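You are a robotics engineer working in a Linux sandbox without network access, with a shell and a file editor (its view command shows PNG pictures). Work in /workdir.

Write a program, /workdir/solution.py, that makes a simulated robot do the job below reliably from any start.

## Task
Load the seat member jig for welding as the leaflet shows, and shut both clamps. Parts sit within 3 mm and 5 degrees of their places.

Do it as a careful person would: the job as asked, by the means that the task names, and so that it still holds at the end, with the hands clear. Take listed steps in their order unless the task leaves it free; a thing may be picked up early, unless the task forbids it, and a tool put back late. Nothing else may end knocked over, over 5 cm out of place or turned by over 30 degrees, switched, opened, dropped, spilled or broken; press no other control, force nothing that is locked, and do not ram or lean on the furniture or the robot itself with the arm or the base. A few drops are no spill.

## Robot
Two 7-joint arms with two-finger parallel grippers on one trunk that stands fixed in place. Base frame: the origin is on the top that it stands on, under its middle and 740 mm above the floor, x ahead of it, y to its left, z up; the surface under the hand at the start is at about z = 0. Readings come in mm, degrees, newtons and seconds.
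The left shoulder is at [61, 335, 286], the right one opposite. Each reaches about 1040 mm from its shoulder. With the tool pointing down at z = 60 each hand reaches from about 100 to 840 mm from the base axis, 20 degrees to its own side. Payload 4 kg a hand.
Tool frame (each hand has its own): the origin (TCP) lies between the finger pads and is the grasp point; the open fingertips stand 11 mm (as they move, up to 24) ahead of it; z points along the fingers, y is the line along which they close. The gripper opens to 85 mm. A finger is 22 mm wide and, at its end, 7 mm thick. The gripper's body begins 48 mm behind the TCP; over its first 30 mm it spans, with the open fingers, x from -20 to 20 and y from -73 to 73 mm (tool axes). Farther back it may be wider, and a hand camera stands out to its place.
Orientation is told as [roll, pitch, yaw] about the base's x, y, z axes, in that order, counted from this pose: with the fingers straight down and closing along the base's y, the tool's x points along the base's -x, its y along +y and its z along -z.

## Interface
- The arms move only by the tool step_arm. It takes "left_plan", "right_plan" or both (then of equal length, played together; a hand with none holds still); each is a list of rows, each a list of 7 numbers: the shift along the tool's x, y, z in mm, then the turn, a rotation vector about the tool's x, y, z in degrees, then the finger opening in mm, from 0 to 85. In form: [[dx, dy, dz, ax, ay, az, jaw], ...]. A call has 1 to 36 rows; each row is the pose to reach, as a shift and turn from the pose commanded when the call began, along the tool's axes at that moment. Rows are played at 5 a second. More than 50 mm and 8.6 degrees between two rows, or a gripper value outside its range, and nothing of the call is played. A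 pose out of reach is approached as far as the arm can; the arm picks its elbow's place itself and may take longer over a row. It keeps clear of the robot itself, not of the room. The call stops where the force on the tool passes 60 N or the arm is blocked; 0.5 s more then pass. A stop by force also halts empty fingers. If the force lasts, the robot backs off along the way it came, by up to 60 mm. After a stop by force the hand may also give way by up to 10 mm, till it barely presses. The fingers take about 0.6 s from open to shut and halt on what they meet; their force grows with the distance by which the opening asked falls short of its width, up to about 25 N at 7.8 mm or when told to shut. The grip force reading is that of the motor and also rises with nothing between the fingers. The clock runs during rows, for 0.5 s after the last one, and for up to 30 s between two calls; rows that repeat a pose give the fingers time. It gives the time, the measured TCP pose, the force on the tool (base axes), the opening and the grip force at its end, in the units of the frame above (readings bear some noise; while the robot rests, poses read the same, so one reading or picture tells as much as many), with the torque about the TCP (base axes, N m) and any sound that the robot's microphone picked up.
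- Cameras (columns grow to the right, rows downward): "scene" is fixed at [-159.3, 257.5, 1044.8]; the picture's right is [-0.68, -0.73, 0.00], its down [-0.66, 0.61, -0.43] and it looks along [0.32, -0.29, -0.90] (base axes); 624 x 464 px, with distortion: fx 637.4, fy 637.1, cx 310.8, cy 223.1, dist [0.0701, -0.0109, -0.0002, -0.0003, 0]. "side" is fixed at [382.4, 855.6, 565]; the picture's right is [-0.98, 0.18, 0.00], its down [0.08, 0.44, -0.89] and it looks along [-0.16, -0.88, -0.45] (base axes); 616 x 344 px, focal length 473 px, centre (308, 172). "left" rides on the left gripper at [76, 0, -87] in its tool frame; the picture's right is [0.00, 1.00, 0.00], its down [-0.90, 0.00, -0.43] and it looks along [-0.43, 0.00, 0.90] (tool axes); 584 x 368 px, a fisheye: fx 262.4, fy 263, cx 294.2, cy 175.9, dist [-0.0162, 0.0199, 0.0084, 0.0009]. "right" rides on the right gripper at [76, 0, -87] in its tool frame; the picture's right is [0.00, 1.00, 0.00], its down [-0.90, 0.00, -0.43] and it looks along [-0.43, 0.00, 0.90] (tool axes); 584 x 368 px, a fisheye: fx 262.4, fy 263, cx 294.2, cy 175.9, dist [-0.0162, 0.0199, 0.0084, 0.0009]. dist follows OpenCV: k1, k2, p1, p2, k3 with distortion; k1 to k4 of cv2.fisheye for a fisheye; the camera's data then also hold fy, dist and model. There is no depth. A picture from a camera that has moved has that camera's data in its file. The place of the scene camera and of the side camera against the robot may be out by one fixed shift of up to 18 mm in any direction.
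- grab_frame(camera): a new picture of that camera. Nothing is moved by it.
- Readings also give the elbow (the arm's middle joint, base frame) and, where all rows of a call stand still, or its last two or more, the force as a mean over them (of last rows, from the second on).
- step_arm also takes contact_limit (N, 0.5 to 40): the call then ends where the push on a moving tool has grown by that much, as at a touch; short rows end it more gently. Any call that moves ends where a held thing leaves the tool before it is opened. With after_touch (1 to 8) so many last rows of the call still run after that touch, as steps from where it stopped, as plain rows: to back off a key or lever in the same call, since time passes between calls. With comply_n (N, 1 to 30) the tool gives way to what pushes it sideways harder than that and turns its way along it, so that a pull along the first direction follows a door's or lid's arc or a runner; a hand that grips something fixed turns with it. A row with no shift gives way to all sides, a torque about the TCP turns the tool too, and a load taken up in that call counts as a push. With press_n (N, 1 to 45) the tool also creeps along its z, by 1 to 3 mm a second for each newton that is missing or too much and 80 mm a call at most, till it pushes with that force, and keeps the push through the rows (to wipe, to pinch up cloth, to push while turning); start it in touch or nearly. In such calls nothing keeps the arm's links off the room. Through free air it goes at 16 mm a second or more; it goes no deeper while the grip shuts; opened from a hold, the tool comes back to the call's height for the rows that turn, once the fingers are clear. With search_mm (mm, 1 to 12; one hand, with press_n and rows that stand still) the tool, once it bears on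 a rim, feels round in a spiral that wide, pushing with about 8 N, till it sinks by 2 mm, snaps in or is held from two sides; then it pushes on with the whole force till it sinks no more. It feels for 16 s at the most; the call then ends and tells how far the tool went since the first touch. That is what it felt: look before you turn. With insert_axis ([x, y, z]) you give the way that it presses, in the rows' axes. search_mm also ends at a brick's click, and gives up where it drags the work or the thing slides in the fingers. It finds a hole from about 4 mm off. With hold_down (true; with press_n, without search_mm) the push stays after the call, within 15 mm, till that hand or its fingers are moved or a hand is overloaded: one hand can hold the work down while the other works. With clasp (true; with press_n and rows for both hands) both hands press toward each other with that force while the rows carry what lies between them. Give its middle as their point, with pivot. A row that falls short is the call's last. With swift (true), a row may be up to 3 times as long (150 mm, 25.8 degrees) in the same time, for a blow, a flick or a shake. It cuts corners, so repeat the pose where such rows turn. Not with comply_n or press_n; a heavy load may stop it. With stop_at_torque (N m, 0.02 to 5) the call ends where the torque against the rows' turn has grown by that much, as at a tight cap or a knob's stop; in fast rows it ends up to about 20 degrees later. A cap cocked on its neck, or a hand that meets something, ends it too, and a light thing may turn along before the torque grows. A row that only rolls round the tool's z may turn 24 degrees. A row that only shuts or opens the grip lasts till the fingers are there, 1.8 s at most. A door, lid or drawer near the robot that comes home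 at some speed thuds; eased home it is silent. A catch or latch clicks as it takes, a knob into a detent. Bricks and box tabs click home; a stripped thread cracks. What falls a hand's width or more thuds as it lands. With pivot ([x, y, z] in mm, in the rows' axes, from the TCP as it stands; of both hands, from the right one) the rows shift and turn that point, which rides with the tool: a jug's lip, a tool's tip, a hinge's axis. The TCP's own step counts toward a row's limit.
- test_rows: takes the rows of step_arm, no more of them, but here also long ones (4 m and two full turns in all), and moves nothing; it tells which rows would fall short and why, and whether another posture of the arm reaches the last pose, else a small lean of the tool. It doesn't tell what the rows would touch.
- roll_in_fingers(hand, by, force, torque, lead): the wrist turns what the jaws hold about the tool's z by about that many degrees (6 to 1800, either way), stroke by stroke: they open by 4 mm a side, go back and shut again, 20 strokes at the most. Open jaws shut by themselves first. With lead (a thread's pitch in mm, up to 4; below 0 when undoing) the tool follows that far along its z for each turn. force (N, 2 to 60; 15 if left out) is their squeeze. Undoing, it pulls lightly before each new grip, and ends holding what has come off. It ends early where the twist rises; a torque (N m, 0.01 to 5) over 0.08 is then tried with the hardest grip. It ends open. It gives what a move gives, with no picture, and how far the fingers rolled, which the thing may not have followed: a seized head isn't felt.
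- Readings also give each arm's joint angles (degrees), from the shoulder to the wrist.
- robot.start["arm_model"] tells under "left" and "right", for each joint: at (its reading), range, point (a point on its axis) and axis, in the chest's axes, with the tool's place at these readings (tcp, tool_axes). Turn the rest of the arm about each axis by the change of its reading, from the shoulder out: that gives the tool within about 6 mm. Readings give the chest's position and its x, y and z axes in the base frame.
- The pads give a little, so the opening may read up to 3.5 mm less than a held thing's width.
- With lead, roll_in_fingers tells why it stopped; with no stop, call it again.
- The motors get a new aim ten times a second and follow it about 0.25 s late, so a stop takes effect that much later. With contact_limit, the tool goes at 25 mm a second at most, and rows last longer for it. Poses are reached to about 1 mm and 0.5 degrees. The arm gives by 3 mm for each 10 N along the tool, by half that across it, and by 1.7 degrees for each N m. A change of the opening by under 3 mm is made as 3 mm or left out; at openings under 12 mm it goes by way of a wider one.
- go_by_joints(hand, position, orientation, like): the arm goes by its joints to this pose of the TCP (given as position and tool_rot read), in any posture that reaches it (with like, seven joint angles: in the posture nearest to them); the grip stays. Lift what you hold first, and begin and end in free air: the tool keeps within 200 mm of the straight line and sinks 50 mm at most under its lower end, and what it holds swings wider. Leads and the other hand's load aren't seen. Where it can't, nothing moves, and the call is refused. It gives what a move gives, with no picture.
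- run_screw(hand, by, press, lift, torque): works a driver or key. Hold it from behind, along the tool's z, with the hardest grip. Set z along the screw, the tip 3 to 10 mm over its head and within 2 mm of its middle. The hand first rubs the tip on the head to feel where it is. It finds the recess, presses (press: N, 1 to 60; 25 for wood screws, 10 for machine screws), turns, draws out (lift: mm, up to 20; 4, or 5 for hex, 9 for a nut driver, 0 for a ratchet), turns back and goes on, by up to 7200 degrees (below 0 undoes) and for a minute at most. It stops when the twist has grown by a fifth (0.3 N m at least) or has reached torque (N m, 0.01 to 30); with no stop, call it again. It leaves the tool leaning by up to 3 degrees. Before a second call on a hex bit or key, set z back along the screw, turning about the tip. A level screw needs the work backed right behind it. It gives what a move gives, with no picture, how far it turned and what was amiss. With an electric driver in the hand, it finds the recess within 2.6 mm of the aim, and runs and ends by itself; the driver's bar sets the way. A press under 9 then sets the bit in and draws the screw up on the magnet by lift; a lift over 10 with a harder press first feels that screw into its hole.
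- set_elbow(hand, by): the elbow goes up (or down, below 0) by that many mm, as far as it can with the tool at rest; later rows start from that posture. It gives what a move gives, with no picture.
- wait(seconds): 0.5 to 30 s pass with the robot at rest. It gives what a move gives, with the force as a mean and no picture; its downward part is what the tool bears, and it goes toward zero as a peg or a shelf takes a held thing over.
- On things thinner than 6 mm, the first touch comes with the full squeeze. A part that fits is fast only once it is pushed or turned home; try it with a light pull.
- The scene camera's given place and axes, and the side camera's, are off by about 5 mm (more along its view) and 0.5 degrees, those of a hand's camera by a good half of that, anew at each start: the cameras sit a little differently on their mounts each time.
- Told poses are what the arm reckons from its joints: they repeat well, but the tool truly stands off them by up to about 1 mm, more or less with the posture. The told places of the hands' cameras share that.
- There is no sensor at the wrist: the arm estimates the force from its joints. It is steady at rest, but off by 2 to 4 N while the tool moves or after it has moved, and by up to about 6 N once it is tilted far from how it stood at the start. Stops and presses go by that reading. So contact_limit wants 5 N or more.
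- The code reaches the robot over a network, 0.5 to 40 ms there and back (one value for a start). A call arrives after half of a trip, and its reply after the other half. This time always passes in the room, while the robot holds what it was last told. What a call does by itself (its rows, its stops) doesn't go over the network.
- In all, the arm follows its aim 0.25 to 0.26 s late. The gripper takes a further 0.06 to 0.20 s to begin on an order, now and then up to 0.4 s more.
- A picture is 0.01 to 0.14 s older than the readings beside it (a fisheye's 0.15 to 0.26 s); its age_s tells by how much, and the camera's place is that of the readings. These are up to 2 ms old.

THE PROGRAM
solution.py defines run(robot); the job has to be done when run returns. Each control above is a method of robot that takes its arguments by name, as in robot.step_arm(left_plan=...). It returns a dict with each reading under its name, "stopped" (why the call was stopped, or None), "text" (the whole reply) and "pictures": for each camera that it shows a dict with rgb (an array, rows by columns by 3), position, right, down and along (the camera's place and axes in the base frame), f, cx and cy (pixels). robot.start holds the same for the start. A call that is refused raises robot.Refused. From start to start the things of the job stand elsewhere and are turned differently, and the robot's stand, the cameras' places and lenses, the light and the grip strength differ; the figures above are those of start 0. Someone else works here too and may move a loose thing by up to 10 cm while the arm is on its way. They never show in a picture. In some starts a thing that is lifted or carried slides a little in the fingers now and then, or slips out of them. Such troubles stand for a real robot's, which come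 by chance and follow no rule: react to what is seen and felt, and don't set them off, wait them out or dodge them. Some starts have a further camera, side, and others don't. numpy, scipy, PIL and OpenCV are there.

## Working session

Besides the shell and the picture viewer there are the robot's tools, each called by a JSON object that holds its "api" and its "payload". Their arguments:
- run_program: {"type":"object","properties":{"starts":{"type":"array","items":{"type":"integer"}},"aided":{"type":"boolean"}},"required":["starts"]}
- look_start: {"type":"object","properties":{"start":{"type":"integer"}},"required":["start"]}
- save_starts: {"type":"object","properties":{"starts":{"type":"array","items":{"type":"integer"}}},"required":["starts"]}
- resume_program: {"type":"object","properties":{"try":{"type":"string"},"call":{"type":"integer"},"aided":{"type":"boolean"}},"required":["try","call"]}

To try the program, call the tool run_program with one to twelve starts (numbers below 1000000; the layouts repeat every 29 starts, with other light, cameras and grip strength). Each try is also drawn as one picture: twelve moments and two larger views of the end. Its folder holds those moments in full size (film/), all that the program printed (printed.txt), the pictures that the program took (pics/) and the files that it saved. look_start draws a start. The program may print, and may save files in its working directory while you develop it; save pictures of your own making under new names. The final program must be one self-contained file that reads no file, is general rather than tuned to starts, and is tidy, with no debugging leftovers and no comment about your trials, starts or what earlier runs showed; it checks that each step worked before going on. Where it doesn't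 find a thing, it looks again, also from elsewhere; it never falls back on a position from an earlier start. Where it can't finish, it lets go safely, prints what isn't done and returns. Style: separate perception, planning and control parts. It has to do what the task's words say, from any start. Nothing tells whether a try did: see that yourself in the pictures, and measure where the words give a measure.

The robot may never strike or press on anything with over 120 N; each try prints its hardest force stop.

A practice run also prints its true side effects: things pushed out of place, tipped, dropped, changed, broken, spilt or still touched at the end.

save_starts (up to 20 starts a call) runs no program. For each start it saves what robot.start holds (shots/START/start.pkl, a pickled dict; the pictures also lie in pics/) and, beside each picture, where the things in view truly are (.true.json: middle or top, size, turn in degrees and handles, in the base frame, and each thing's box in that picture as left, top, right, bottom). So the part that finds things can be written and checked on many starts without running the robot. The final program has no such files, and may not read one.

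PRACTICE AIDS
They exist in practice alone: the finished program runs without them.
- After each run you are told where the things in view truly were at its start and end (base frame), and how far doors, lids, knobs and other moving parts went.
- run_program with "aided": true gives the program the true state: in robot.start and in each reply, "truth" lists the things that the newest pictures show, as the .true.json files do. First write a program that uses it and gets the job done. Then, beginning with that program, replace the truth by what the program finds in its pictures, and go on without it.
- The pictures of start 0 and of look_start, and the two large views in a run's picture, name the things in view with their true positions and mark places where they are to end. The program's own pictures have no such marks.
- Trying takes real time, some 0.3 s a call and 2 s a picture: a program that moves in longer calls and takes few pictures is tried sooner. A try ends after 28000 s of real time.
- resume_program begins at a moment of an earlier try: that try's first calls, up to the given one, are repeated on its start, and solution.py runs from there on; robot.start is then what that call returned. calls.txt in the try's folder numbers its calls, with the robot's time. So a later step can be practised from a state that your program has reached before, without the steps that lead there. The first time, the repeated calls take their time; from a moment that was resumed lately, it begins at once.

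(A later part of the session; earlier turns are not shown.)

```bash
cd /workdir && cat dev/e_job.py
```

```text
# =============================================================================
# The job
# =============================================================================

# Places in the jig's frame that are looked at, to see the table all round it.
SURVEY = ((-270, 20), (-270, -180), (0, -200), (220, -180), (220, 10), (-30, -20))
SAFE_HEIGHT = 340.0
TOUCH = 12.0


class Job:
    def __init__(self, robot):
        self.body = Body(robot)
        self.start_pictures = robot.start["pictures"]
        self.scene = Scene()
        self.arm = self.body.arms[HANDS[0]]
        self.parked, self.calibrated = set(), set()
        self.stopped_transfers = []
        self.trouble_spot = None

    # ----- getting about

    def go(self, tool):
        """Take a clear route to a pose; tells whether there was one."""
        arm = self.arm
        opening = arm.opening if arm.load is None else arm.load.grip.width
        ways = routes(arm.reach, self.scene.space(), arm.stance, arm.reach.stance(tool), opening, arm.load)
        for route in itertools.islice(ways, 3):
            if arm.would_reach(route):
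                arm.travel(route)
                return True
        return False

    def use(self, hand):
        """Get the other arm out of the way, and work with this one from now on."""
        for other in set(HANDS) - self.parked - {hand}:
            self.arm = self.body.arms[other]
            if self.go(self.arm.reach.parked()):
                self.parked.add(other)
        self.parked.discard(hand)
        self.arm = self.body.arms[hand]
        return self.arm

    def nearest_hand(self, point):
        return min(HANDS, key=lambda hand: np.linalg.norm((self.body.arms[hand].reach.shoulder - point)[:2]))

    # ----- looking

    def look(self):
        self.arm.settle()
        return self.body.view(self.arm.hand)

    def look_at(self, point, distance, facing=None, avoid=()):
        """Bring the hand's camera to where it sees a point; None if it can't get there."""
        tools = viewpoints(self.arm.reach, self.scene.space(), point, distance, self.arm.stance, facing, avoid)
        for tool in itertools.islice(tools, 12):
            if self.go(tool):
                self.arm.raise_elbow()
                return self.look()
        return None

    def look_round(self, point, distance, count, views=(), facing=None):
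        """These views, and so many more of a point from other sides."""
        views = list(views)
        wanted = len(views) + count
        for hand in sorted(HANDS, key=lambda hand: hand != self.arm.hand):
            while len(views) < wanted:
                self.use(hand)
                self.calibrate()
                view = self.look_at(point, distance, facing, [view.eye for view in views])
                if view is None:
                    break
                views.append(view)
        return views

    def calibrate(self):
        """Show the jig to the hand's camera from three sides, to learn how the camera sits."""
        arm = self.arm
        if arm.hand in self.calibrated:
            return []
        self.calibrated.add(arm.hand)
        tools = calibration_ring(arm.reach, self.scene.jig, arm.stance)
        views = [self.look() for tool in tools if self.go(tool)]
        self.scene.refine_jig(views, (8, 5, 4, 3, 2, 2))
        return views

    def find_jig(self):
        """Find the jig in the first pictures, or else from other places above the table."""
        views = [self.body.view(camera, self.start_pictures[camera]) for camera in ("scene", *HANDS)]
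        for arm in self.body.arms.values():
            if arm.aim[2, 3] < SAFE_HEIGHT:
                arm.line_to(shifted(arm.aim, (SAFE_HEIGHT - arm.aim[2, 3]) * UP))
        lookouts = itertools.product(HANDS, (0, -35, 35))
        while not self.scene.find_jig(views):
            hand, azimuth = next(lookouts, (None, None))
            if hand is None:
                raise Setback("the jig wasn't found")
            if self.go(self.use(hand).reach.lookout(azimuth)):
                views += [self.look(), self.body.view("scene")]
        return views

    def survey(self, views=(), any_lie=False):
        """Look at the table all round the jig, for the parts and the free room."""
        views = list(views)
        points = [transform(self.scene.jig, (*place, 0)) for place in SURVEY]
        for hand in HANDS:
            mine = [point for point in points if self.nearest_hand(point) == hand]
            if mine:
                self.use(hand)
                found = list(filter(None, (self.look_at(point, 410, heading(self.scene.jig[:3, 1])) for point in mine)))
                if hand not in self.calibrated:
                    self.scene.refine_jig(found)
                for view in found:
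                    self.scene.room.carve(view)
                views += found + self.calibrate()
        for view in views:
            self.scene.room.carve(view)
        self.scene.find_lacking(views, transform(self.scene.jig, (-40, -80, 0)), 500, any_lie)

    def search(self, kind):
        """Look for a part that is lacking: round the last trouble, then everywhere."""
        if self.trouble_spot is not None:
            views, spot = [], self.trouble_spot * (1, 1, 0)
            for distance in (300, 230):
                views = self.look_round(spot, distance, 2, views)
                self.scene.find_lacking(views, spot, 220, any_lie=True)
                if self.scene.lacking(kind) <= 0:
                    return
        self.survey(any_lie=True)

    # ----- moving parts

    def approach(self, part, goals, entry, skews):
        """Bring a hand over a part, ready to take it to one of the goals; returns its transfer, or None."""
        space, plans = self.scene.space(part), []
        for arm in self.body.arms.values():
            options = transfers(arm.reach, space, part, goals, entry, arm.wound, skews)
            first = next(options, None)
            if first:
                extra = 2 * (arm.hand in self.parked) + 4 * (arm.hand not in self.calibrated)
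                plans.append((first[0] + extra, arm.hand, itertools.chain([first], options)))
        for _, hand, options in sorted(plans):
            arm = self.use(hand)
            self.calibrate()
            tried = [transfer for other, transfer in self.stopped_transfers if other == hand]
            fresh = (transfer for _, transfer in options if not any(map(transfer.resembles, tried)))
            for transfer in itertools.islice(fresh, 10):
                tried.append(transfer)
                hover, above = arm.reach.stance(transfer.hover), arm.reach.stance(transfer.above)
                pick, lifted = (np.r_[tool[:3, 3], hover[3:]] for tool in (transfer.pick, transfer.lifted))
                coming = next(routes(arm.reach, self.scene.space(), arm.stance, hover, transfer.gap), None)
                carrying = next(routes(arm.reach, space, lifted, above, transfer.load.grip.width, transfer.load), None)
                if coming is None or carrying is None:
                    continue
                if arm.would_reach(np.vstack([coming, pick, carrying, np.r_[transfer.place[:3, 3], above[3:]]])):
                    arm.opening = transfer.gap
                    self.stopped_transfers.append((hand, transfer))
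                    arm.travel(coming)
                    self.stopped_transfers.pop()
                    return transfer
        return None

    def take(self, part, transfer):
        """From above a part: check that it is still there, grip it and lift it."""
        arm, load, known = self.arm, transfer.load, self.scene.known(part)
        frame = confirm_part(self.look(), part, known)
        self.scene.loose.remove(part)
        self.trouble_spot = part.middle
        if frame is None:
            raise Setback(f"the {part.kind.name} is no longer where it was")
        change = frame @ inverse(part.frame)
        arm.line_to(change @ transfer.hover, 10)
        gripped = not arm.line_to(change @ transfer.pick, 5, contact_limit=10)
        if gripped:
            arm.set_jaws(0)
            frame = fit_gripped(self.look(), part.kind, change @ transfer.pick @ load.held, known)
            gripped = frame is not None and arm.spans(load.grip)
        if not gripped:
            arm.set_jaws(transfer.gap)
            arm.line_to(change @ transfer.hover, 10)
            raise Setback(f"the fingers didn't get hold of the {part.kind.name}")
        arm.load = Load(load.kind, load.grip, inverse(arm.tool) @ frame)
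        if arm.line_to(shifted(arm.aim, 5 * UP), 4) or arm.line_to(change @ transfer.lifted, 12):
            raise Setback(f"lifting the {part.kind.name} was stopped")

    def check_load(self):
        """See how the part sits in the fingers now."""
        arm, load = self.arm, self.arm.load
        held, support = fit_held(self.look(), load.kind, load.held)
        if not arm.is_holding:
            raise Setback(f"the {load.kind.name} has left the fingers")
        if support > 0.3:
            arm.load = Load(load.kind, load.grip, held)

    def deliver(self, goal, entry):
        """Carry the held part to a goal, lower it there till it rests, and let go."""
        arm = self.arm
        over_goal = lambda height: shifted(goal, height * UP) @ inverse(arm.load.held)
        height = entry + arm.load.margin + 2
        if not self.go(over_goal(height)):
            raise Setback(f"there is no way for the {arm.load.kind.name}")
        for _ in range(3):
            self.check_load()
            if placing_clearance(self.scene.space(), arm.load, goal, entry) < -3:
                raise Setback(f"the {arm.load.kind.name} has shifted too far in the fingers")
            if not arm.line_to(over_goal(entry + 5), 5, contact_limit=TOUCH):
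                arm.line_to(over_goal(-1.5), 3, contact_limit=TOUCH)
            if not arm.is_holding:
                raise Setback(f"the {arm.load.kind.name} has left the fingers")
            if (arm.tool @ arm.load.held)[2, 3] < goal[2, 3] + 7:
                arm.set_jaws(release_opening(arm.load.grip))
                arm.load = None
                arm.line_to(shifted(arm.aim, (entry + 30) * UP), 10)
                return
            arm.line_to(over_goal(height), 8)
        raise Setback(f"the {arm.load.kind.name} doesn't go down to its place")

    def set_down(self):
        """Put the held part on a free patch of the table."""
        arm, load, space = self.arm, self.arm.load, self.scene.space()
        frame = arm.tool @ load.held
        for spot in free_spots(space, [arm.reach], self.scene.jig, load.kind, frame[:3, 3])[:4]:
            for lie in load.kind.lies:
                goals = [shifted(goal, 3 * UP) for goal in parking_goals(load.kind, lie, spot)]
                options = sorted(placings(arm.reach, space, load, goals, 0),
                                 key=lambda option: option[0] + abs(option[1] - arm.wound) / 100)
                for _, _, goal in options[:2]:
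                    if self.go(shifted(goal, (load.margin + 2) * UP) @ inverse(load.held)):
                        self.trouble_spot = spot
                        return self.deliver(shifted(goal, -3 * UP), 0)
        raise Setback(f"there is no room to put the {load.kind.name} down")

    def move(self, part, goals, entry, skews=SQUARE):
        """Take a part to one of the goals; returns that goal, or None if no hand can."""
        transfer = self.approach(part, goals, entry, skews)
        if transfer is not None:
            self.take(part, transfer)
            self.deliver(transfer.goal, entry)
            self.trouble_spot = transfer.goal[:3, 3]
            return transfer.goal
        return None

    def rearrange(self, part):
        """Move a part to where it lies better for its way to the jig; tells whether that could be done."""
        reaches = [arm.reach for arm in self.body.arms.values()]
        spots = free_spots(self.scene.space(part), reaches, self.scene.jig, part.kind, part.middle)[:3]
        return any(self.move(part, parking_goals(part.kind, lie, spot), 0, ASKEW) is not None
                   for lie in better_lies(part.kind, part.frame) for spot in spots)

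    def recover(self):
        """After a setback: put down what is still held, and get the hand clear."""
        arm = self.arm
        if arm.is_holding:
            self.set_down()
        elif arm.load is not None:
            self.trouble_spot = transform(arm.tool @ arm.load.held, arm.load.kind.shape.middle)
            arm.load = None
            risen = shifted(arm.aim, 40 * UP)
            if self.scene.space().hand_clearance(between(arm.aim, risen), arm.opening) > 0:
                arm.line_to(risen, 15)

    # ----- the leaflet's steps

    def check_seat(self, seat, views):
        """Note whether these views show the part in its seat."""
        goal = self.scene.jig @ seat.place
        frame, support = fit_seated(views, seat.kind, goal, self.scene.known(seat))
        self.scene.seated[seat] = goal
        return True

    def load(self, seat):
        goals = seat.kind.twins(self.scene.jig @ seat.place)
        for _ in range(6):
            try:
                self.recover()
                if self.scene.lacking(seat.kind) > 0:
                    self.search(seat.kind)
                parts = [part for part in self.scene.loose if part.kind is seat.kind]
                if any(self.move(part, goals, seat.entry) is not None for part in parts):
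                    if self.check_seat(seat, [self.look()]):
                        return
                elif not any(map(self.rearrange, parts)):
                    break
            except Setback as setback:
                print(setback)
        raise Setback(f"{seat.name} couldn't be loaded")

    def swing(self, clamp):
        """Grip a clamp's handle and swing it till it clicks shut."""
        start, plans = self.scene.clamps[clamp], []
        for arm in self.body.arms.values():
            options = strokes(arm.reach, self.scene.space(clamp), self.scene.mount(clamp), start)
            first = next(options, None)
            if first:
                plans.append((first[0] + 2 * (arm.hand in self.parked), arm.hand, itertools.chain([first], options)))
        for _, hand, options in sorted(plans):
            arm = self.use(hand)
            self.calibrate()
            arm.opening = HANDLE_GAP
            for _, stroke in itertools.islice(options, 6):
                if self.go(stroke.backed_off(start)) and arm.would_reach(stroke.path(arm.reach, start, 0)):
                    return self.pull(stroke)
        raise Setback(f"no hand reaches the {clamp} clamp")

    def pull(self, stroke):
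        arm, angle = self.arm, stroke.start
        if not arm.line_to(stroke.tool(angle), 5, contact_limit=10):
            arm.set_jaws(0)
            for goal in (goal for goal in (35, 25, 18, 12, 6, 0, -5) if goal < stroke.start):
                stopped = arm.follow(stroke.path(arm.reach, angle, goal), 5, contact_limit=40)
                angle = goal
                if stopped not in (None, FELL_SHORT) or self.body.heard("click"):
                    break
            arm.set_jaws(HANDLE_GAP)
        arm.line_to(shifted(arm.aim, -HOVER * arm.aim[:3, 2]), 10)

    def check_clamp(self, clamp):
        mount = self.scene.mount(clamp)
        views = self.look_round(mount[:3, 3] + 20 * UP, 220, 1, facing=heading(mount[:3, 1]))
        angle, support = fit_lever(views, mount, self.scene.known(clamp))
        self.scene.clamps[clamp] = angle
        return angle < 6

    def shut(self, clamp):
        for _ in range(3):
            try:
                self.swing(clamp)
                self.scene.clamps[clamp] = 0.0
            except Setback as setback:
                print(setback)
            if self.check_clamp(clamp):
                return
        raise Setback(f"the {clamp} clamp couldn't be shut")


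def run(robot):
    job = Job(robot)
    job.survey(job.find_jig())
    for seat in SEATS:
        job.load(seat)
    for clamp in CLAMP_SIDES:
        job.shut(clamp)
    views = job.look_round(job.scene.jig[:3, 3] + 40 * UP, 250, 2)
    for seat in SEATS:
        job.check_seat(seat, views)
```

```bash
cd /workdir && cat dev/d_control.py dev/z_debug.py
```

```text
# =============================================================================
# Control: moving the arms and working the grippers
# =============================================================================

FELL_SHORT = "the arm fell short"


class Setback(Exception):
    """A step didn't work out; the job may try it again."""


class Body:
    """The robot: its latest readings, its cameras and its two arms."""

    def __init__(self, robot):
        self.robot, self.readings = robot, robot.start
        self.mounts = {}
        self.arms = {hand: Arm(self, hand) for hand in HANDS}

    def call(self, control, **arguments):
        """Use a control that moves or waits; returns why it was stopped, if it was."""
        try:
            self.readings = getattr(self.robot, control)(**arguments)
        except self.robot.Refused as refusal:
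            raise Setback(f"{control} was refused: {refusal}") from refusal
        return self.readings["stopped"]

    def heard(self, sound):
        return any(sound in said for said in self.readings["text"].split("heard:")[1:])

    def view(self, camera, picture=None):
        if picture is None:
            picture = self.robot.grab_frame(camera=camera)["pictures"][camera]
        if camera in HANDS:
            return View(camera, picture, self.mounts, self.arms[camera].tool, self.arms[camera].width)
        return View(camera, picture, self.mounts)


class Arm:
    """One arm with its gripper. aim is the pose that it was last told to take, and load what it holds."""

    MAX_ROWS = 36

    def __init__(self, body, hand):
        self.body, self.hand = body, hand
        self.reach = Reach(body.readings, hand)
        self.aim = self.tool
        self.opening = float(np.clip(self.width, 0, JAW_OPEN))
        self.load = None

    def _read(self, name):
        return np.array(self.body.readings[f"{self.hand}_{name}"], float)

    @property
    def tool(self):
        return tool_pose(self._read("position"), self._read("tool_rot"))

    @property
    def stance(self):
        return self.reach.stance(self.aim, self._read("joint angles")[6])

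    @property
    def wound(self):
        return float(self.reach.posture(self.aim[None])[2][0])

    @property
    def width(self):
        return float(self._read("gripper_width"))

    @property
    def force(self):
        return self._read("ft_force")

    @property
    def is_holding(self):
        return self.load is not None and self.spans(self.load.grip)

    def spans(self, grip):
        """Whether the shut fingers stand as far apart as they should on these faces."""
        return max(grip.width - 4, 1.0) < self.width < grip.width + 4

    def _rows(self, tools):
        """Rows that lead through these poses, with turns that run on past half a circle."""
        rows, last = [], np.zeros(3)
        for tool in tools:
            row = twist_of(inverse(self.aim) @ tool)
            other_way = row[3:] - 360 * unit(row[3:])
            last = min((row[3:], other_way), key=lambda turn: np.linalg.norm(turn - last))
            rows.append([round(float(value), 3) for value in (*row[:3], *last, self.opening)])
        return {f"{self.hand}_plan": rows}

    def _play(self, tools, **options):
        stopped = self.body.call("step_arm", **self._rows(tools), **options)
        distance, angle = separation(tools[-1], self.tool)
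        if stopped or distance > 5 or angle > 2.5:
            self.aim = self.tool
            return stopped or FELL_SHORT
        lag = twist_of(inverse(tools[-1]) @ self.tool)
        self.aim = tools[-1] @ twist(lag * (0.0 if options else 0.25))
        return None

    def would_reach(self, path):
        """Ask the robot whether it can follow this path."""
        path = next(fine for fine in (subdivide(path, 40 * k, 12 * k)[1:] for k in (1, 1.5, 2, 3, 4, 8))
                    if len(fine) <= self.MAX_ROWS or len(path) > self.MAX_ROWS)
        if not len(path):
            return True
        path = path[np.unique(np.linspace(0, len(path) - 1, self.MAX_ROWS).round().astype(int))]
        try:
            return "every row is in reach" in self.body.robot.test_rows(**self._rows(tools_along(path)))["text"]
        except self.body.robot.Refused:
            return False

    def follow(self, path, pace=40.0, **options):
        """Go along a path at up to pace mm a row, easing in and out; returns why it stopped, if it did."""
        fine = subdivide(path, pace / 8, min(7.0, 1.5 + pace / 6) / 8)
        marks = [0]
        while marks[-1] < len(fine) - 1:
            left = len(fine) - 1 - marks[-1]
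            marks.append(marks[-1] + min(8, 2 + marks[-1], 2 + left // 3, left))
        tools = list(tools_along(fine[marks[1:] or marks]))
        while tools:
            count = next((k for k, tool in enumerate(tools) if separation(self.aim, tool)[1] > 160), len(tools))
            count = min(count, self.MAX_ROWS)
            stopped = self._play(tools[:count], **options)
            if stopped:
                return stopped
            tools = tools[count:]
        return None

    def line_to(self, tool, pace=40.0, **options):
        start = self.stance
        goal = np.r_[tool[:3, 3], start[3:] + wrap(tool_rpy(tool) - start[3:])]
        return self.follow(np.array([start, goal]), pace, **options)

    def travel(self, route):
        for leg in zip(route, route[1:]):
            stopped = self.follow(np.array(leg), 40.0 if self.load is None else 25.0)
            if stopped:
                raise Setback(f"the {self.hand} hand was stopped on its way: {stopped}")

    def set_jaws(self, opening):
        self.opening = float(np.clip(opening, 0, JAW_OPEN))
        self._play([self.aim] * 2)

    def settle(self):
        self.body.call("wait", seconds=0.5)

    def raise_elbow(self):
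        """Bring the elbow back up where it has drifted to one side."""
        highest = self.reach.posture(self.tool[None])[0][0]
        elbow = self._read("elbow")
        if np.linalg.norm(highest - elbow) > 70:
            self.body.call("set_elbow", hand=self.hand, by=float(highest[2] - elbow[2] + 5))
            self.aim = self.tool


# ---------------- development logging (not part of the final program)
import pickle, sys, time, traceback
np.set_printoptions(precision=1, suppress=True, linewidth=200)
_TXT=[];_print=print
def print(*a,file=None):
    _TXT.append(' '.join(map(str,a)).replace('load/<genexpr>/move/','').replace('<genexpr>/','').replace('; the commanded pose is now the measured one','').replace("['contact_limit']",'CL'))
    if not _TXT[-1].startswith(' '): _print(_TXT[-1][:130])
_LOG=[];_run=run;_J={}
def _stack():
    f=sys._getframe(2);n=[]
    while f:
        if f.f_code.co_name not in('call','_play','follow','wrapped','run','<module>','<listcomp>','view','_view','look','<lambda>') and 'self' in f.f_locals and type(f.f_locals['self']).__name__ in('Job','Arm'): n.append(f.f_code.co_name)
        f=f.f_back
    return '/'.join(n[::-1])
_oview=Body.view
def _view(self,camera,picture=None):
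    tr=None
    if picture is None:
        r=self.robot.grab_frame(camera=camera);picture=r['pictures'][camera];tr=r.get('truth');tr=tr['things'] if isinstance(tr,dict) else tr
    v=_oview(self,camera,picture);v.n=len(_LOG)
    pic=dict(picture);pic['rgb']=cv2.imencode('.png',picture['rgb'])[1]
    sc=_J['job'].scene if 'job' in _J else None
    room=None
    if sc and not np.array_equal(sc.room.heights,_J.get('room')) and sc.loose: _J['room']=sc.room.heights.copy();room=_J['room'].astype(np.int16)
    _LOG.append(dict(cam=camera,room=room,load=self.arms[camera].load and self.arms[camera].load.held if camera in HANDS else None,tag=_stack(),pic=pic,tool=v.tool,width=self.arms[camera].width if camera in HANDS else None,truth=tr,mounts={k:m.copy() for k,m in self.mounts.items()},jig=sc and sc.jig,t=self.readings['t'],seated=sc and {s.name:f for s,f in sc.seated.items()},clamps=sc and dict(sc.clamps),loose=sc and [(p.kind.name,p.frame) for p in sc.loose]))
    return v
Body.view=_view
_ocall=Body.call
def _call(self,control,**a):
    s=_ocall(self,control,**a);r=self.readings
    h='left' if 'left_plan' in a else 'right' if 'right_plan' in a else a.get('hand')
    st=_stack();extra=[l for l in str(r.get('text','')).split('\n') if 'sound' in l.lower() or 'click' in l or 'thud' in l]
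    if s or extra or (h and (st.endswith('set_jaws') or len(a)>1) and control=='step_arm' and not st.endswith('take/line_to')):
        print(f"  t={r['t']:.0f} {st} {h} {[k for k in a if not k.endswith('plan')]}",*([np.array(r[h+'_position']),np.array(r[h+'_tool_rot']),'F',np.array(r[h+'_ft_force']),'w',r[h+'_gripper_width']] if h else []),(s or '')[:110],*[e[:150] for e in extra])
    return s
Body.call=_call
_ofit=fit_held
def fit_held(view,kind,held,*a,**k):
    r=_ofit(view,kind,held,*a,**k);_LOG[view.n].update(kind=kind.name,held0=held.copy(),held1=r[0].copy())
    print(f'  #{view.n} held {kind.name} change',twist_of(r[0]@inverse(held)),'support',np.round(r[1],2),_err(view,kind,view.tool@r[0]));return r
_ocon=confirm_part
def confirm_part(view,part,known):
    r=_ocon(view,part,known);f=fit_shape([view],part.kind.shape,part.frame,(8,5,3,2),hiders=known)
    print(f'  #{view.n} confirm {part.kind.name}',twist_of(inverse(part.frame)@f),round(edge_support([view],part.kind.shape,f,known),2));_LOG[view.n].update(kind=part.kind.name,seen=f)
    return r
_ogr=fit_gripped
def fit_gripped(view,kind,frame,known):
    r=_ogr(view,kind,frame,known);_LOG[view.n].update(kind=kind.name,seen=frame if r is None else r,expected=frame)
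    print(f'  #{view.n} gripped {kind.name}',*(['NONE',_err(view,kind,frame)] if r is None else [twist_of(inverse(frame)@r),_err(view,kind,r)]));return r
_ose=fit_seated
def fit_seated(views,kind,goal,known):
    r=_ose(views,kind,goal,known);_LOG[views[-1].n].update(kind=kind.name,seen=r[0])
    print(f'  #{views[-1].n} seated {kind.name}',twist_of(inverse(goal)@r[0]),np.round(r[1],2),'TRUE',_err(views[-1],kind,goal));return r
_olv=fit_lever
def fit_lever(views,mount,known):
    r=_olv(views,mount,known);print(f'  #{views[-1].n} lever',np.round(r,2),[(t['name'][:3],t['now']) for t in _LOG[-1]['truth'] or [] if 'now' in t]);return r
def _err(view,kind,frame):
    m=transform(frame,kind.shape.middle);T=[t for t in _LOG[view.n]['truth'] or [] if kind.name in t['name']]
    if not T: return ''
    t=min(T,key=lambda t:np.linalg.norm(m-t['centre']));return f"true-est {np.array(t['centre'])-m} tilt {t.get('tilt')}"
_ofl=Scene.find_lacking
def _fl(self,views,*a,**k):
    _ofl(self,views,*a,**k);print(f'  #{views[-1].n if views else None} loose:',[(p.kind.name[:5],p.lie,transform(inverse(self.jig),p.middle).round()[:2].tolist(),round(float(p.score),2)) for p in self.loose])
    for kind in (CHANNEL,NUT,ANGLE,BRIDGE):
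        if self.lacking(kind)>0: print('   LACKING',kind.name,{(tuple(transform(inverse(self.jig),t['centre']).round().tolist()),t.get('tilt')) for v in views for t in _LOG[v.n]['truth'] or [] if kind.name in t['name']})
Scene.find_lacking=_fl
_owr=Arm.would_reach
def _wr(self,path):
    r=_owr(self,path)
    if not r: print('  unreachable',_stack(),self.hand,path[-1].round())
    return r
Arm.would_reach=_wr
_opl=Arm._play
def _pl(self,tools,**o):
    r=_opl(self,tools,**o)
    if r==FELL_SHORT: print('  SHORT',_stack(),self.hand,tools[-1][:3,3],tool_rpy(tools[-1]),np.round(separation(tools[-1],self.tool),1),self._read('joint angles'),[l for l in self.body.readings['text'].split('\n') if not l.startswith(('left_','right_','t:','chest'))])
    return r
Arm._play=_pl
_oinit=Job.__init__
def _init(self,robot): _oinit(self,robot);_J['job']=self
Job.__init__=_init
def run(robot):
    t=time.process_time()
    try: _run(robot)
    except Exception: print(' '+traceback.format_exc());print(traceback.format_exc().strip().split('\n')[-1])
    finally: pickle.dump(_LOG,open('log.pkl','wb'));print('cpu',round(time.process_time()-t));open('debug.txt','w').write('\n'.join(_TXT)+'\n')
```

```bash
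cd /workdir && cat dev/a_models.py
```

```text
"""Load the seat member jig as its leaflet shows, and shut both clamps.

The leaflet's steps: the channel over the four pins, a weld nut on each white
pin, the angle bracket on the pin by the red clamp with its upright toward the
middle, the bridge bracket on the pin by the yellow clamp, both clamps shut.

The file has five parts: shapes, perception, planning, control and the job.
Lengths are in mm and angles in degrees; a pose is a 4 x 4 matrix.
"""
import heapq
import itertools
from dataclasses import dataclass
from functools import lru_cache

import cv2
import numpy as np
from scipy import ndimage
from scipy.sparse import csgraph
from scipy.spatial.transform import Rotation

HANDS = ("left", "right")


# =============================================================================
# Shapes: poses, and models of the jig, the parts and the gripper
# =============================================================================

UP = np.array([0.0, 0.0, 1.0])
FINGERS_DOWN = np.diag([-1.0, 1.0, -1.0, 1.0])


def pose(position=(0, 0, 0), rpy=(0, 0, 0)):
    result = np.eye(4)
    result[:3, :3] = Rotation.from_euler("xyz", rpy, degrees=True).as_matrix()
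    result[:3, 3] = position
    return result


def tool_pose(position, rpy):
    """The pose of a tool whose orientation is given as the robot tells it."""
    return pose(position, rpy) @ FINGERS_DOWN


def tool_rpy(tool):
    return Rotation.from_matrix((tool @ FINGERS_DOWN)[:3, :3]).as_euler("xyz", degrees=True)


def twist(values):
    """A pose from a shift and a rotation vector."""
    result = np.eye(4)
    result[:3, :3] = Rotation.from_rotvec(values[3:], degrees=True).as_matrix()
    result[:3, 3] = values[:3]
    return result


def twist_of(frame):
    return np.r_[frame[:3, 3], Rotation.from_matrix(frame[:3, :3]).as_rotvec(degrees=True)]


def inverse(frame):
    result = np.eye(4)
    result[:3, :3] = frame[:3, :3].T
    result[:3, 3] = -frame[:3, :3].T @ frame[:3, 3]
    return result


def shifted(frame, shift):
    result = frame.copy()
    result[:3, 3] += shift
    return result


def transform(frame, points):
    return np.asarray(points, float) @ frame[:3, :3].T + frame[:3, 3]


def separation(first, second):
    """The distance and the angle between two poses."""
    step = twist_of(inverse(first) @ second)
    return np.linalg.norm(step[:3]), np.linalg.norm(step[3:])


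def unit(vectors):
    return vectors / (np.linalg.norm(vectors, axis=-1, keepdims=True) + 1e-9)


def wrap(angle):
    return (angle + 180) % 360 - 180


def heading(vector):
    return np.degrees(np.arctan2(vector[1], vector[0]))


def direction(angle):
    return np.array([np.cos(np.radians(angle)), np.sin(np.radians(angle)), 0.0])


class Solid:
    """A convex body between two parallel polygons with equally many corners."""

    def __init__(self, corners):
        self.corners = corners = np.asarray(corners, float)
        n = len(corners) // 2
        faces = [(i, (i + 1) % n, i + n) for i in range(n)]
        faces += [(k, k + n // 3, k + 2 * n // 3) for k in (0, n)]
        a, b, c = corners[np.array(faces).T]
        normals = unit(np.cross(b - a, c - a))
        self.normals = normals * np.sign(np.sum((a - corners.mean(0)) * normals, 1))[:, None]
        self.offsets = np.sum(self.normals * a, 1)
        self.edges = [edge for i in range(n) for edge in (
            (i, (i + 1) % n, i, n), (i + n, (i + 1) % n + n, i, n + 1), (i, i + n, i, (i - 1) % n))]
        self.low, self.high = corners.min(0), corners.max(0)

    def moved(self, frame):
        return Solid(transform(frame, self.corners))

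    def distance(self, points):
        """A lower bound of the distance to the body; below 0 inside it."""
        return (points @ self.normals.T - self.offsets).max(1)

    def ray_entry(self, eye, points):
        """How far toward each point a ray from the eye enters the body, as a fraction."""
        rate = (points - eye) @ self.normals.T
        crossing = (self.offsets - self.normals @ eye) / np.where(rate == 0, 1e-9, rate)
        entry = np.where(rate < 0, crossing, -np.inf).max(1)
        leave = np.where(rate < 0, np.inf, crossing).min(1)
        return np.where((entry < leave) & (leave > 0), entry, np.inf)

    def edge_points(self, spacing):
        return np.vstack([np.linspace(a, b, int(np.linalg.norm(b - a) / spacing) + 2)
                          for a, b in (self.corners[list(edge[:2])] for edge in self.edges)])


def prism(polygon, axis, start, end):
    polygon = np.asarray(polygon, float)
    return Solid(np.vstack([np.insert(polygon, axis, level, 1) for level in (start, end)]))


def rectangle(x0, x1, y0, y1):
    return np.array([(x0, y0), (x1, y0), (x1, y1), (x0, y1)], float)


def box(x0, x1, y0, y1, z0, z1):
    return prism(rectangle(x0, x1, y0, y1), 2, z0, z1)


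def circle(x, radius, corners=16):
    angles = (np.arange(corners) + 0.5) * 2 * np.pi / corners
    return np.c_[x + radius * np.cos(angles), radius * np.sin(angles)]


def at_height(polygon, z):
    return np.insert(polygon, 2, z, 1)


class Shape:
    """Solids, and the rims of holes or labels on their faces, sampled along their edges.

    With creases, the edges between two visible faces count as part of its outline.
    """

    def __init__(self, solids, rims=(), spacing=3.0, creases=False):
        self.solids, self.creases = solids, creases
        edges = [(*solid.corners[[a, b]], *solid.normals[[f, g]], False)
                 for solid in solids for a, b, f, g in solid.edges]
        for rim, normal in rims:
            edges += [(a, b, normal, normal, True) for a, b in zip(rim, np.roll(rim, -1, 0))]
        samples = []
        for a, b, first, second, is_rim in edges:
            count = max(1, int(np.linalg.norm(b - a) / spacing))
            samples += [np.r_[a + (b - a) * (k + 0.5) / count, unit(b - a), first, second, is_rim]
                        for k in range(count)]
        samples = np.array(samples)
        self.points, self.tangents, self.first_face, self.second_face = np.split(samples[:, :12], 4, 1)
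        self.is_rim = samples[:, 12] > 0
        self.corners = np.vstack([solid.corners for solid in solids])
        self.low, self.high = self.corners.min(0), self.corners.max(0)
        self.middle, self.radius = (self.low + self.high) / 2, np.linalg.norm(self.high - self.low) / 2

    def ray_entry(self, eye, points):
        return np.min([solid.ray_entry(eye, points) for solid in self.solids], 0)

    def distance(self, points, within=25.0):
        """The distance from each point to the shape, where that is small."""
        result = np.full(len(points), within)
        close = np.flatnonzero(np.all((points > self.low - within) & (points < self.high + within), 1))
        for solid in self.solids:
            near = close[np.all((points[close] > solid.low - within) & (points[close] < solid.high + within), 1)]
            if len(near):
                result[near] = np.minimum(result[near], solid.distance(points[near]))
        return result

    def outline(self, eye):
        """The samples that an eye sees as an outline or a rim."""
        sight = eye - self.points
        first, second = np.sum(sight * self.first_face, 1) > 0, np.sum(sight * self.second_face, 1) > 0
        if self.creases:
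            return np.flatnonzero(first | second)
        chosen = np.flatnonzero(np.where(self.is_rim, first, first != second))
        outward = unit(np.cross(self.tangents[chosen], sight[chosen]))
        faces = self.first_face[chosen] + self.second_face[chosen]
        outward *= np.sign(np.sum(outward * faces, 1))[:, None]
        beside = self.points[chosen] + np.where(self.is_rim[chosen, None], 0.1 * faces, 0.4 * outward)
        behind = np.where(self.is_rim[chosen], 0.0, 3.0) / np.linalg.norm(sight[chosen], axis=1)
        return chosen[self.ray_entry(eye, beside) > 1 + behind]


def holes(centres, radii, bottom, top):
    """Both rims of each hole through a level face."""
    return [(at_height(circle(x, radius), z), side * UP)
            for x, radius in zip(centres, radii) for z, side in ((bottom, -1), (top, 1))]


# The jig's frame lies under its middle: x runs from the red clamp to the yellow one.
PLATE_TOP, REST_TOP, SHEET = 16.0, 36.0, 2.7
PIN_X = (-94.0, -36.0, 2.0, 72.0)
PIN_TOP = (63.0, 58.0, 58.0, 81.0)
PIN_TAPER = 8.0
PIVOT_X, PIVOT_Z = 172.0, 66.0
CLAMP_OPEN = 95.0
CLAMP_SIDES = {"red": -1, "yellow": 1}
HANDLE_START, HANDLE_END, HANDLE_RADIUS = 36.0, 94.0, 9.2
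LABEL = rectangle(-75.3, 75.3, -60.3, -41.7)


def clamp_mount(side):
    """The frame of a clamp's pivot in the jig's frame; its x points away from the middle."""
    return pose((side * PIVOT_X, 0, PIVOT_Z), (0, 0, 0 if side > 0 else 180))


def build_jig():
    solids = [box(-204.7, 204.7, -64.8, 64.8, 0, PLATE_TOP)]
    solids += [box(x - 10.7, x + 10.7, -23.8, 23.8, PLATE_TOP - 1, REST_TOP) for x in (-116, -17, 110)]
    solids += [prism(circle(x, 9), 2, PLATE_TOP, 34) for x in (PIN_X[0], PIN_X[3])]
    for x, top in zip(PIN_X, PIN_TOP):
        solids.append(prism(circle(x, 5), 2, PLATE_TOP, top - PIN_TAPER))
        solids.append(Solid(np.vstack([at_height(circle(x, 5), top - PIN_TAPER), at_height(circle(x, 1.5), top)])))
    for side in CLAMP_SIDES.values():
        solids.append(box(side * 150.6, side * 195.7, -21.7, 21.7, PLATE_TOP, 38))
        solids.append(prism([(-20, -28), (20, -28), (8, 8.5), (-8, 8.5)], 1, -9, 9).moved(clamp_mount(side)))
    return Shape(solids, [(at_height(LABEL, PLATE_TOP), UP)], spacing=4.0)


JIG = build_jig()

# A clamp's lever, shut, about its pivot: handle, stem, arm, pad and the pad's screw.
LEVER = Shape([prism(circle(0, HANDLE_RADIUS, 8), 2, HANDLE_START, HANDLE_END),
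               box(-7, 7, -4, 4, 0, HANDLE_START), box(-64, 6, -5.6, 5.6, -6, 6),
               prism(circle(-56, 6.5, 8), 2, -25, -15), prism(circle(-56, 3, 8), 2, -15, 16)])


@dataclass(frozen=True)
class Grip:
    """Two opposite faces by which a part can be held: their axis, and the box between them."""
    axis: int
    low: tuple
    high: tuple
    penalty: float = 0.0

    @property
    def width(self):
        return self.high[self.axis] - self.low[self.axis]


@dataclass(frozen=True, eq=False)
class Kind:
    """A kind of part. It looks the same after a turn by period; lies lists how it can rest."""
    name: str
    shape: Shape
    period: int
    grips: tuple
    lies: tuple
    golden: bool = False

    def resting(self, lie, x, y, yaw, level=0.0):
        """Its pose when it rests in this way with its middle over (x, y)."""
        turned = pose(rpy=(0, 0, yaw)) @ pose(rpy=lie)
        middle = transform(turned, self.shape.middle)
        return shifted(turned, (x - middle[0], y - middle[1], level - transform(turned, self.shape.corners)[:, 2].min()))

    def twins(self, frame):
        return [frame @ pose(rpy=(0, 0, turn)) for turn in range(0, 360, self.period)]


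UPRIGHT = (0, 0, 0)

CHANNEL = Kind(
    "channel",
    Shape([box(-130.3, 130.3, -29, 29, 0, SHEET)]
          + [box(-130.3, 130.3, side * (29 - SHEET), side * 29, 0, 15.7) for side in (-1, 1)],
          holes(PIN_X, (5.4, 6.25, 6.25, 5.4), 0, SHEET)),
    360, tuple(Grip(1, (x - 20, -29, 0), (x + 20, 29, 16), abs(x) / 8) for x in (0, -20, 20)),
    (UPRIGHT, (180, 0, 0), (90, 0, 0), (-90, 0, 0)))

NUT = Kind(
    "weld nut",
    Shape([box(-9.5, 9.5, -9.5, 9.5, 0, 9)], holes((0,), (5.6,), 0, 9), spacing=1.5, creases=True),
    90, tuple(Grip(axis, (-9.5, -9.5, 0), (9.5, 9.5, 9)) for axis in (0, 1)),
    (UPRIGHT, (90, 0, 0)))

ANGLE_HOLE = 4.1
ANGLE = Kind(
    "angle bracket",
    Shape([box(-29, 29, -25.4, 25.4, 0, SHEET),
           prism([(-25.4, 0), (25.4, 0), (25.4, 23.2), (11.6, 41.6), (-11.6, 41.6), (-25.4, 23.2)], 0, 29 - SHEET, 29)],
          holes((ANGLE_HOLE,), (5.5,), 0, SHEET), spacing=2.0),
    360, (Grip(0, (29 - SHEET, -20, 17), (29, 20, 42)), Grip(1, (8, -25.5, 0), (40, 25.5, 23), 4.0)),
    (UPRIGHT, (0, 90, 0), (90, 0, 0), (-90, 0, 0), (0, -144.5, 0)))

BRIDGE = Kind(
    "bridge bracket",
    Shape([box(-23.9, 23.9, -25.5, 25.5, 22, 24.5)]
          + [box(side * 21.4, side * 23.9, -25.5, 25.5, 0, 24.5) for side in (-1, 1)]
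          + [box(side * 21.4, side * 48.2, -25.5, 25.5, 0, 2.5) for side in (-1, 1)],
          holes((0,), (5.4,), 22, 24.5), spacing=2.0),
    180, (Grip(0, (-24, -25, 3), (24, 25, 25)), Grip(1, (-24, -25.5, 13), (24, 25.5, 25), 4.0)),
    (UPRIGHT, (180, 0, 0), (90, 0, 0)), golden=True)

CHANNEL_FLOOR = REST_TOP + SHEET


@dataclass(frozen=True, eq=False)
class Seat:
    """A part's place in the jig's frame, and how far above it the part is clear of its pins."""
    name: str
    kind: Kind
    place: np.ndarray
    entry: float


SEATS = (
    Seat("the channel", CHANNEL, pose((0, 0, REST_TOP)), PIN_TOP[3] - REST_TOP),
    Seat("the first weld nut", NUT, pose((PIN_X[1], 0, CHANNEL_FLOOR)), PIN_TOP[1] - CHANNEL_FLOOR),
    Seat("the second weld nut", NUT, pose((PIN_X[2], 0, CHANNEL_FLOOR)), PIN_TOP[2] - CHANNEL_FLOOR),
    Seat("the angle bracket", ANGLE, pose((PIN_X[0] - ANGLE_HOLE, 0, CHANNEL_FLOOR)), PIN_TOP[0] - CHANNEL_FLOOR),
    Seat("the bridge bracket", BRIDGE, pose((PIN_X[3], 0, CHANNEL_FLOOR)), PIN_TOP[3] - CHANNEL_FLOOR - 22))


# The robot's trunk: its foot, and the mast that leans back from it with the head on top.
TRUNK_FOOT = [prism(circle(0, 48), 2, 0, 60), box(-45, 40, -36, 36, 60, 90), box(-125, 72, -27, 27, 85, 120)]
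TRUNK = Shape(TRUNK_FOOT + [Solid(np.vstack([at_height(circle(0, 24, 8), 115), at_height(circle(-160, 24, 8), 740)])),
                            box(-190, -40, -80, 80, 730, 880)], spacing=50.0)

JAW_OPEN = 85.0
HAND_EYE = (76.0, 0.0, -87.0)
PAD_HALF_WIDTH, PAD_LENGTH = 11.0, 37.5


def fingertip_reach(opening):
    """How far the fingertips stand ahead of the TCP; they swing forward as they shut."""
    return float(np.interp(opening, (0, 20, 32, 45, 60, 72, 85), (24.0, 24.2, 23.6, 22.1, 19.2, 15.7, 10.9)))


@lru_cache(maxsize=None)
def gripper_solids(opening):
    """The gripper in the tool's frame, as pairs of a solid and the clearance that it should keep."""
    tip, inner = fingertip_reach(opening), opening / 2
    elbow_y, elbow_z = np.interp(opening, (0, 45, 85), (62, 67, 70)), np.interp(opening, (0, 45, 85), (-60, -73, -86))
    solids = [(box(-20, 20, -42, 42, -102, -48), 4.0), (box(-54, -30, -20, 20, -122, -81), 6.0),
              (box(62, 102, -18, 18, -118, -80), 6.0), (box(30, 84, -48, 48, -175, -145), 8.0),
              (prism(circle(0, 45, 8), 2, -310, -100), 8.0)]
    for side in (-1, 1):
        link = np.array([(inner + 2, tip - 39), (inner + 14, tip - 38), (inner + 31, tip - 44),
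                         (elbow_y, elbow_z), (38, -95), (min(inner + 2, 15), -75)])
        solids += [(box(-11, 11, side * inner, side * (inner + 7.5), tip - PAD_LENGTH, tip), 1.0),
                   (box(-8, 8, side * (inner + 7), side * (inner + 12.5), tip - 39, tip - 9), 0.5),
                   (prism(link * (side, 1), 0, -18, 18), 3.0)]
    return solids


@lru_cache(maxsize=None)
def gripper_shape(opening):
    return Shape([solid for solid, _ in gripper_solids(opening)], spacing=50.0)
```

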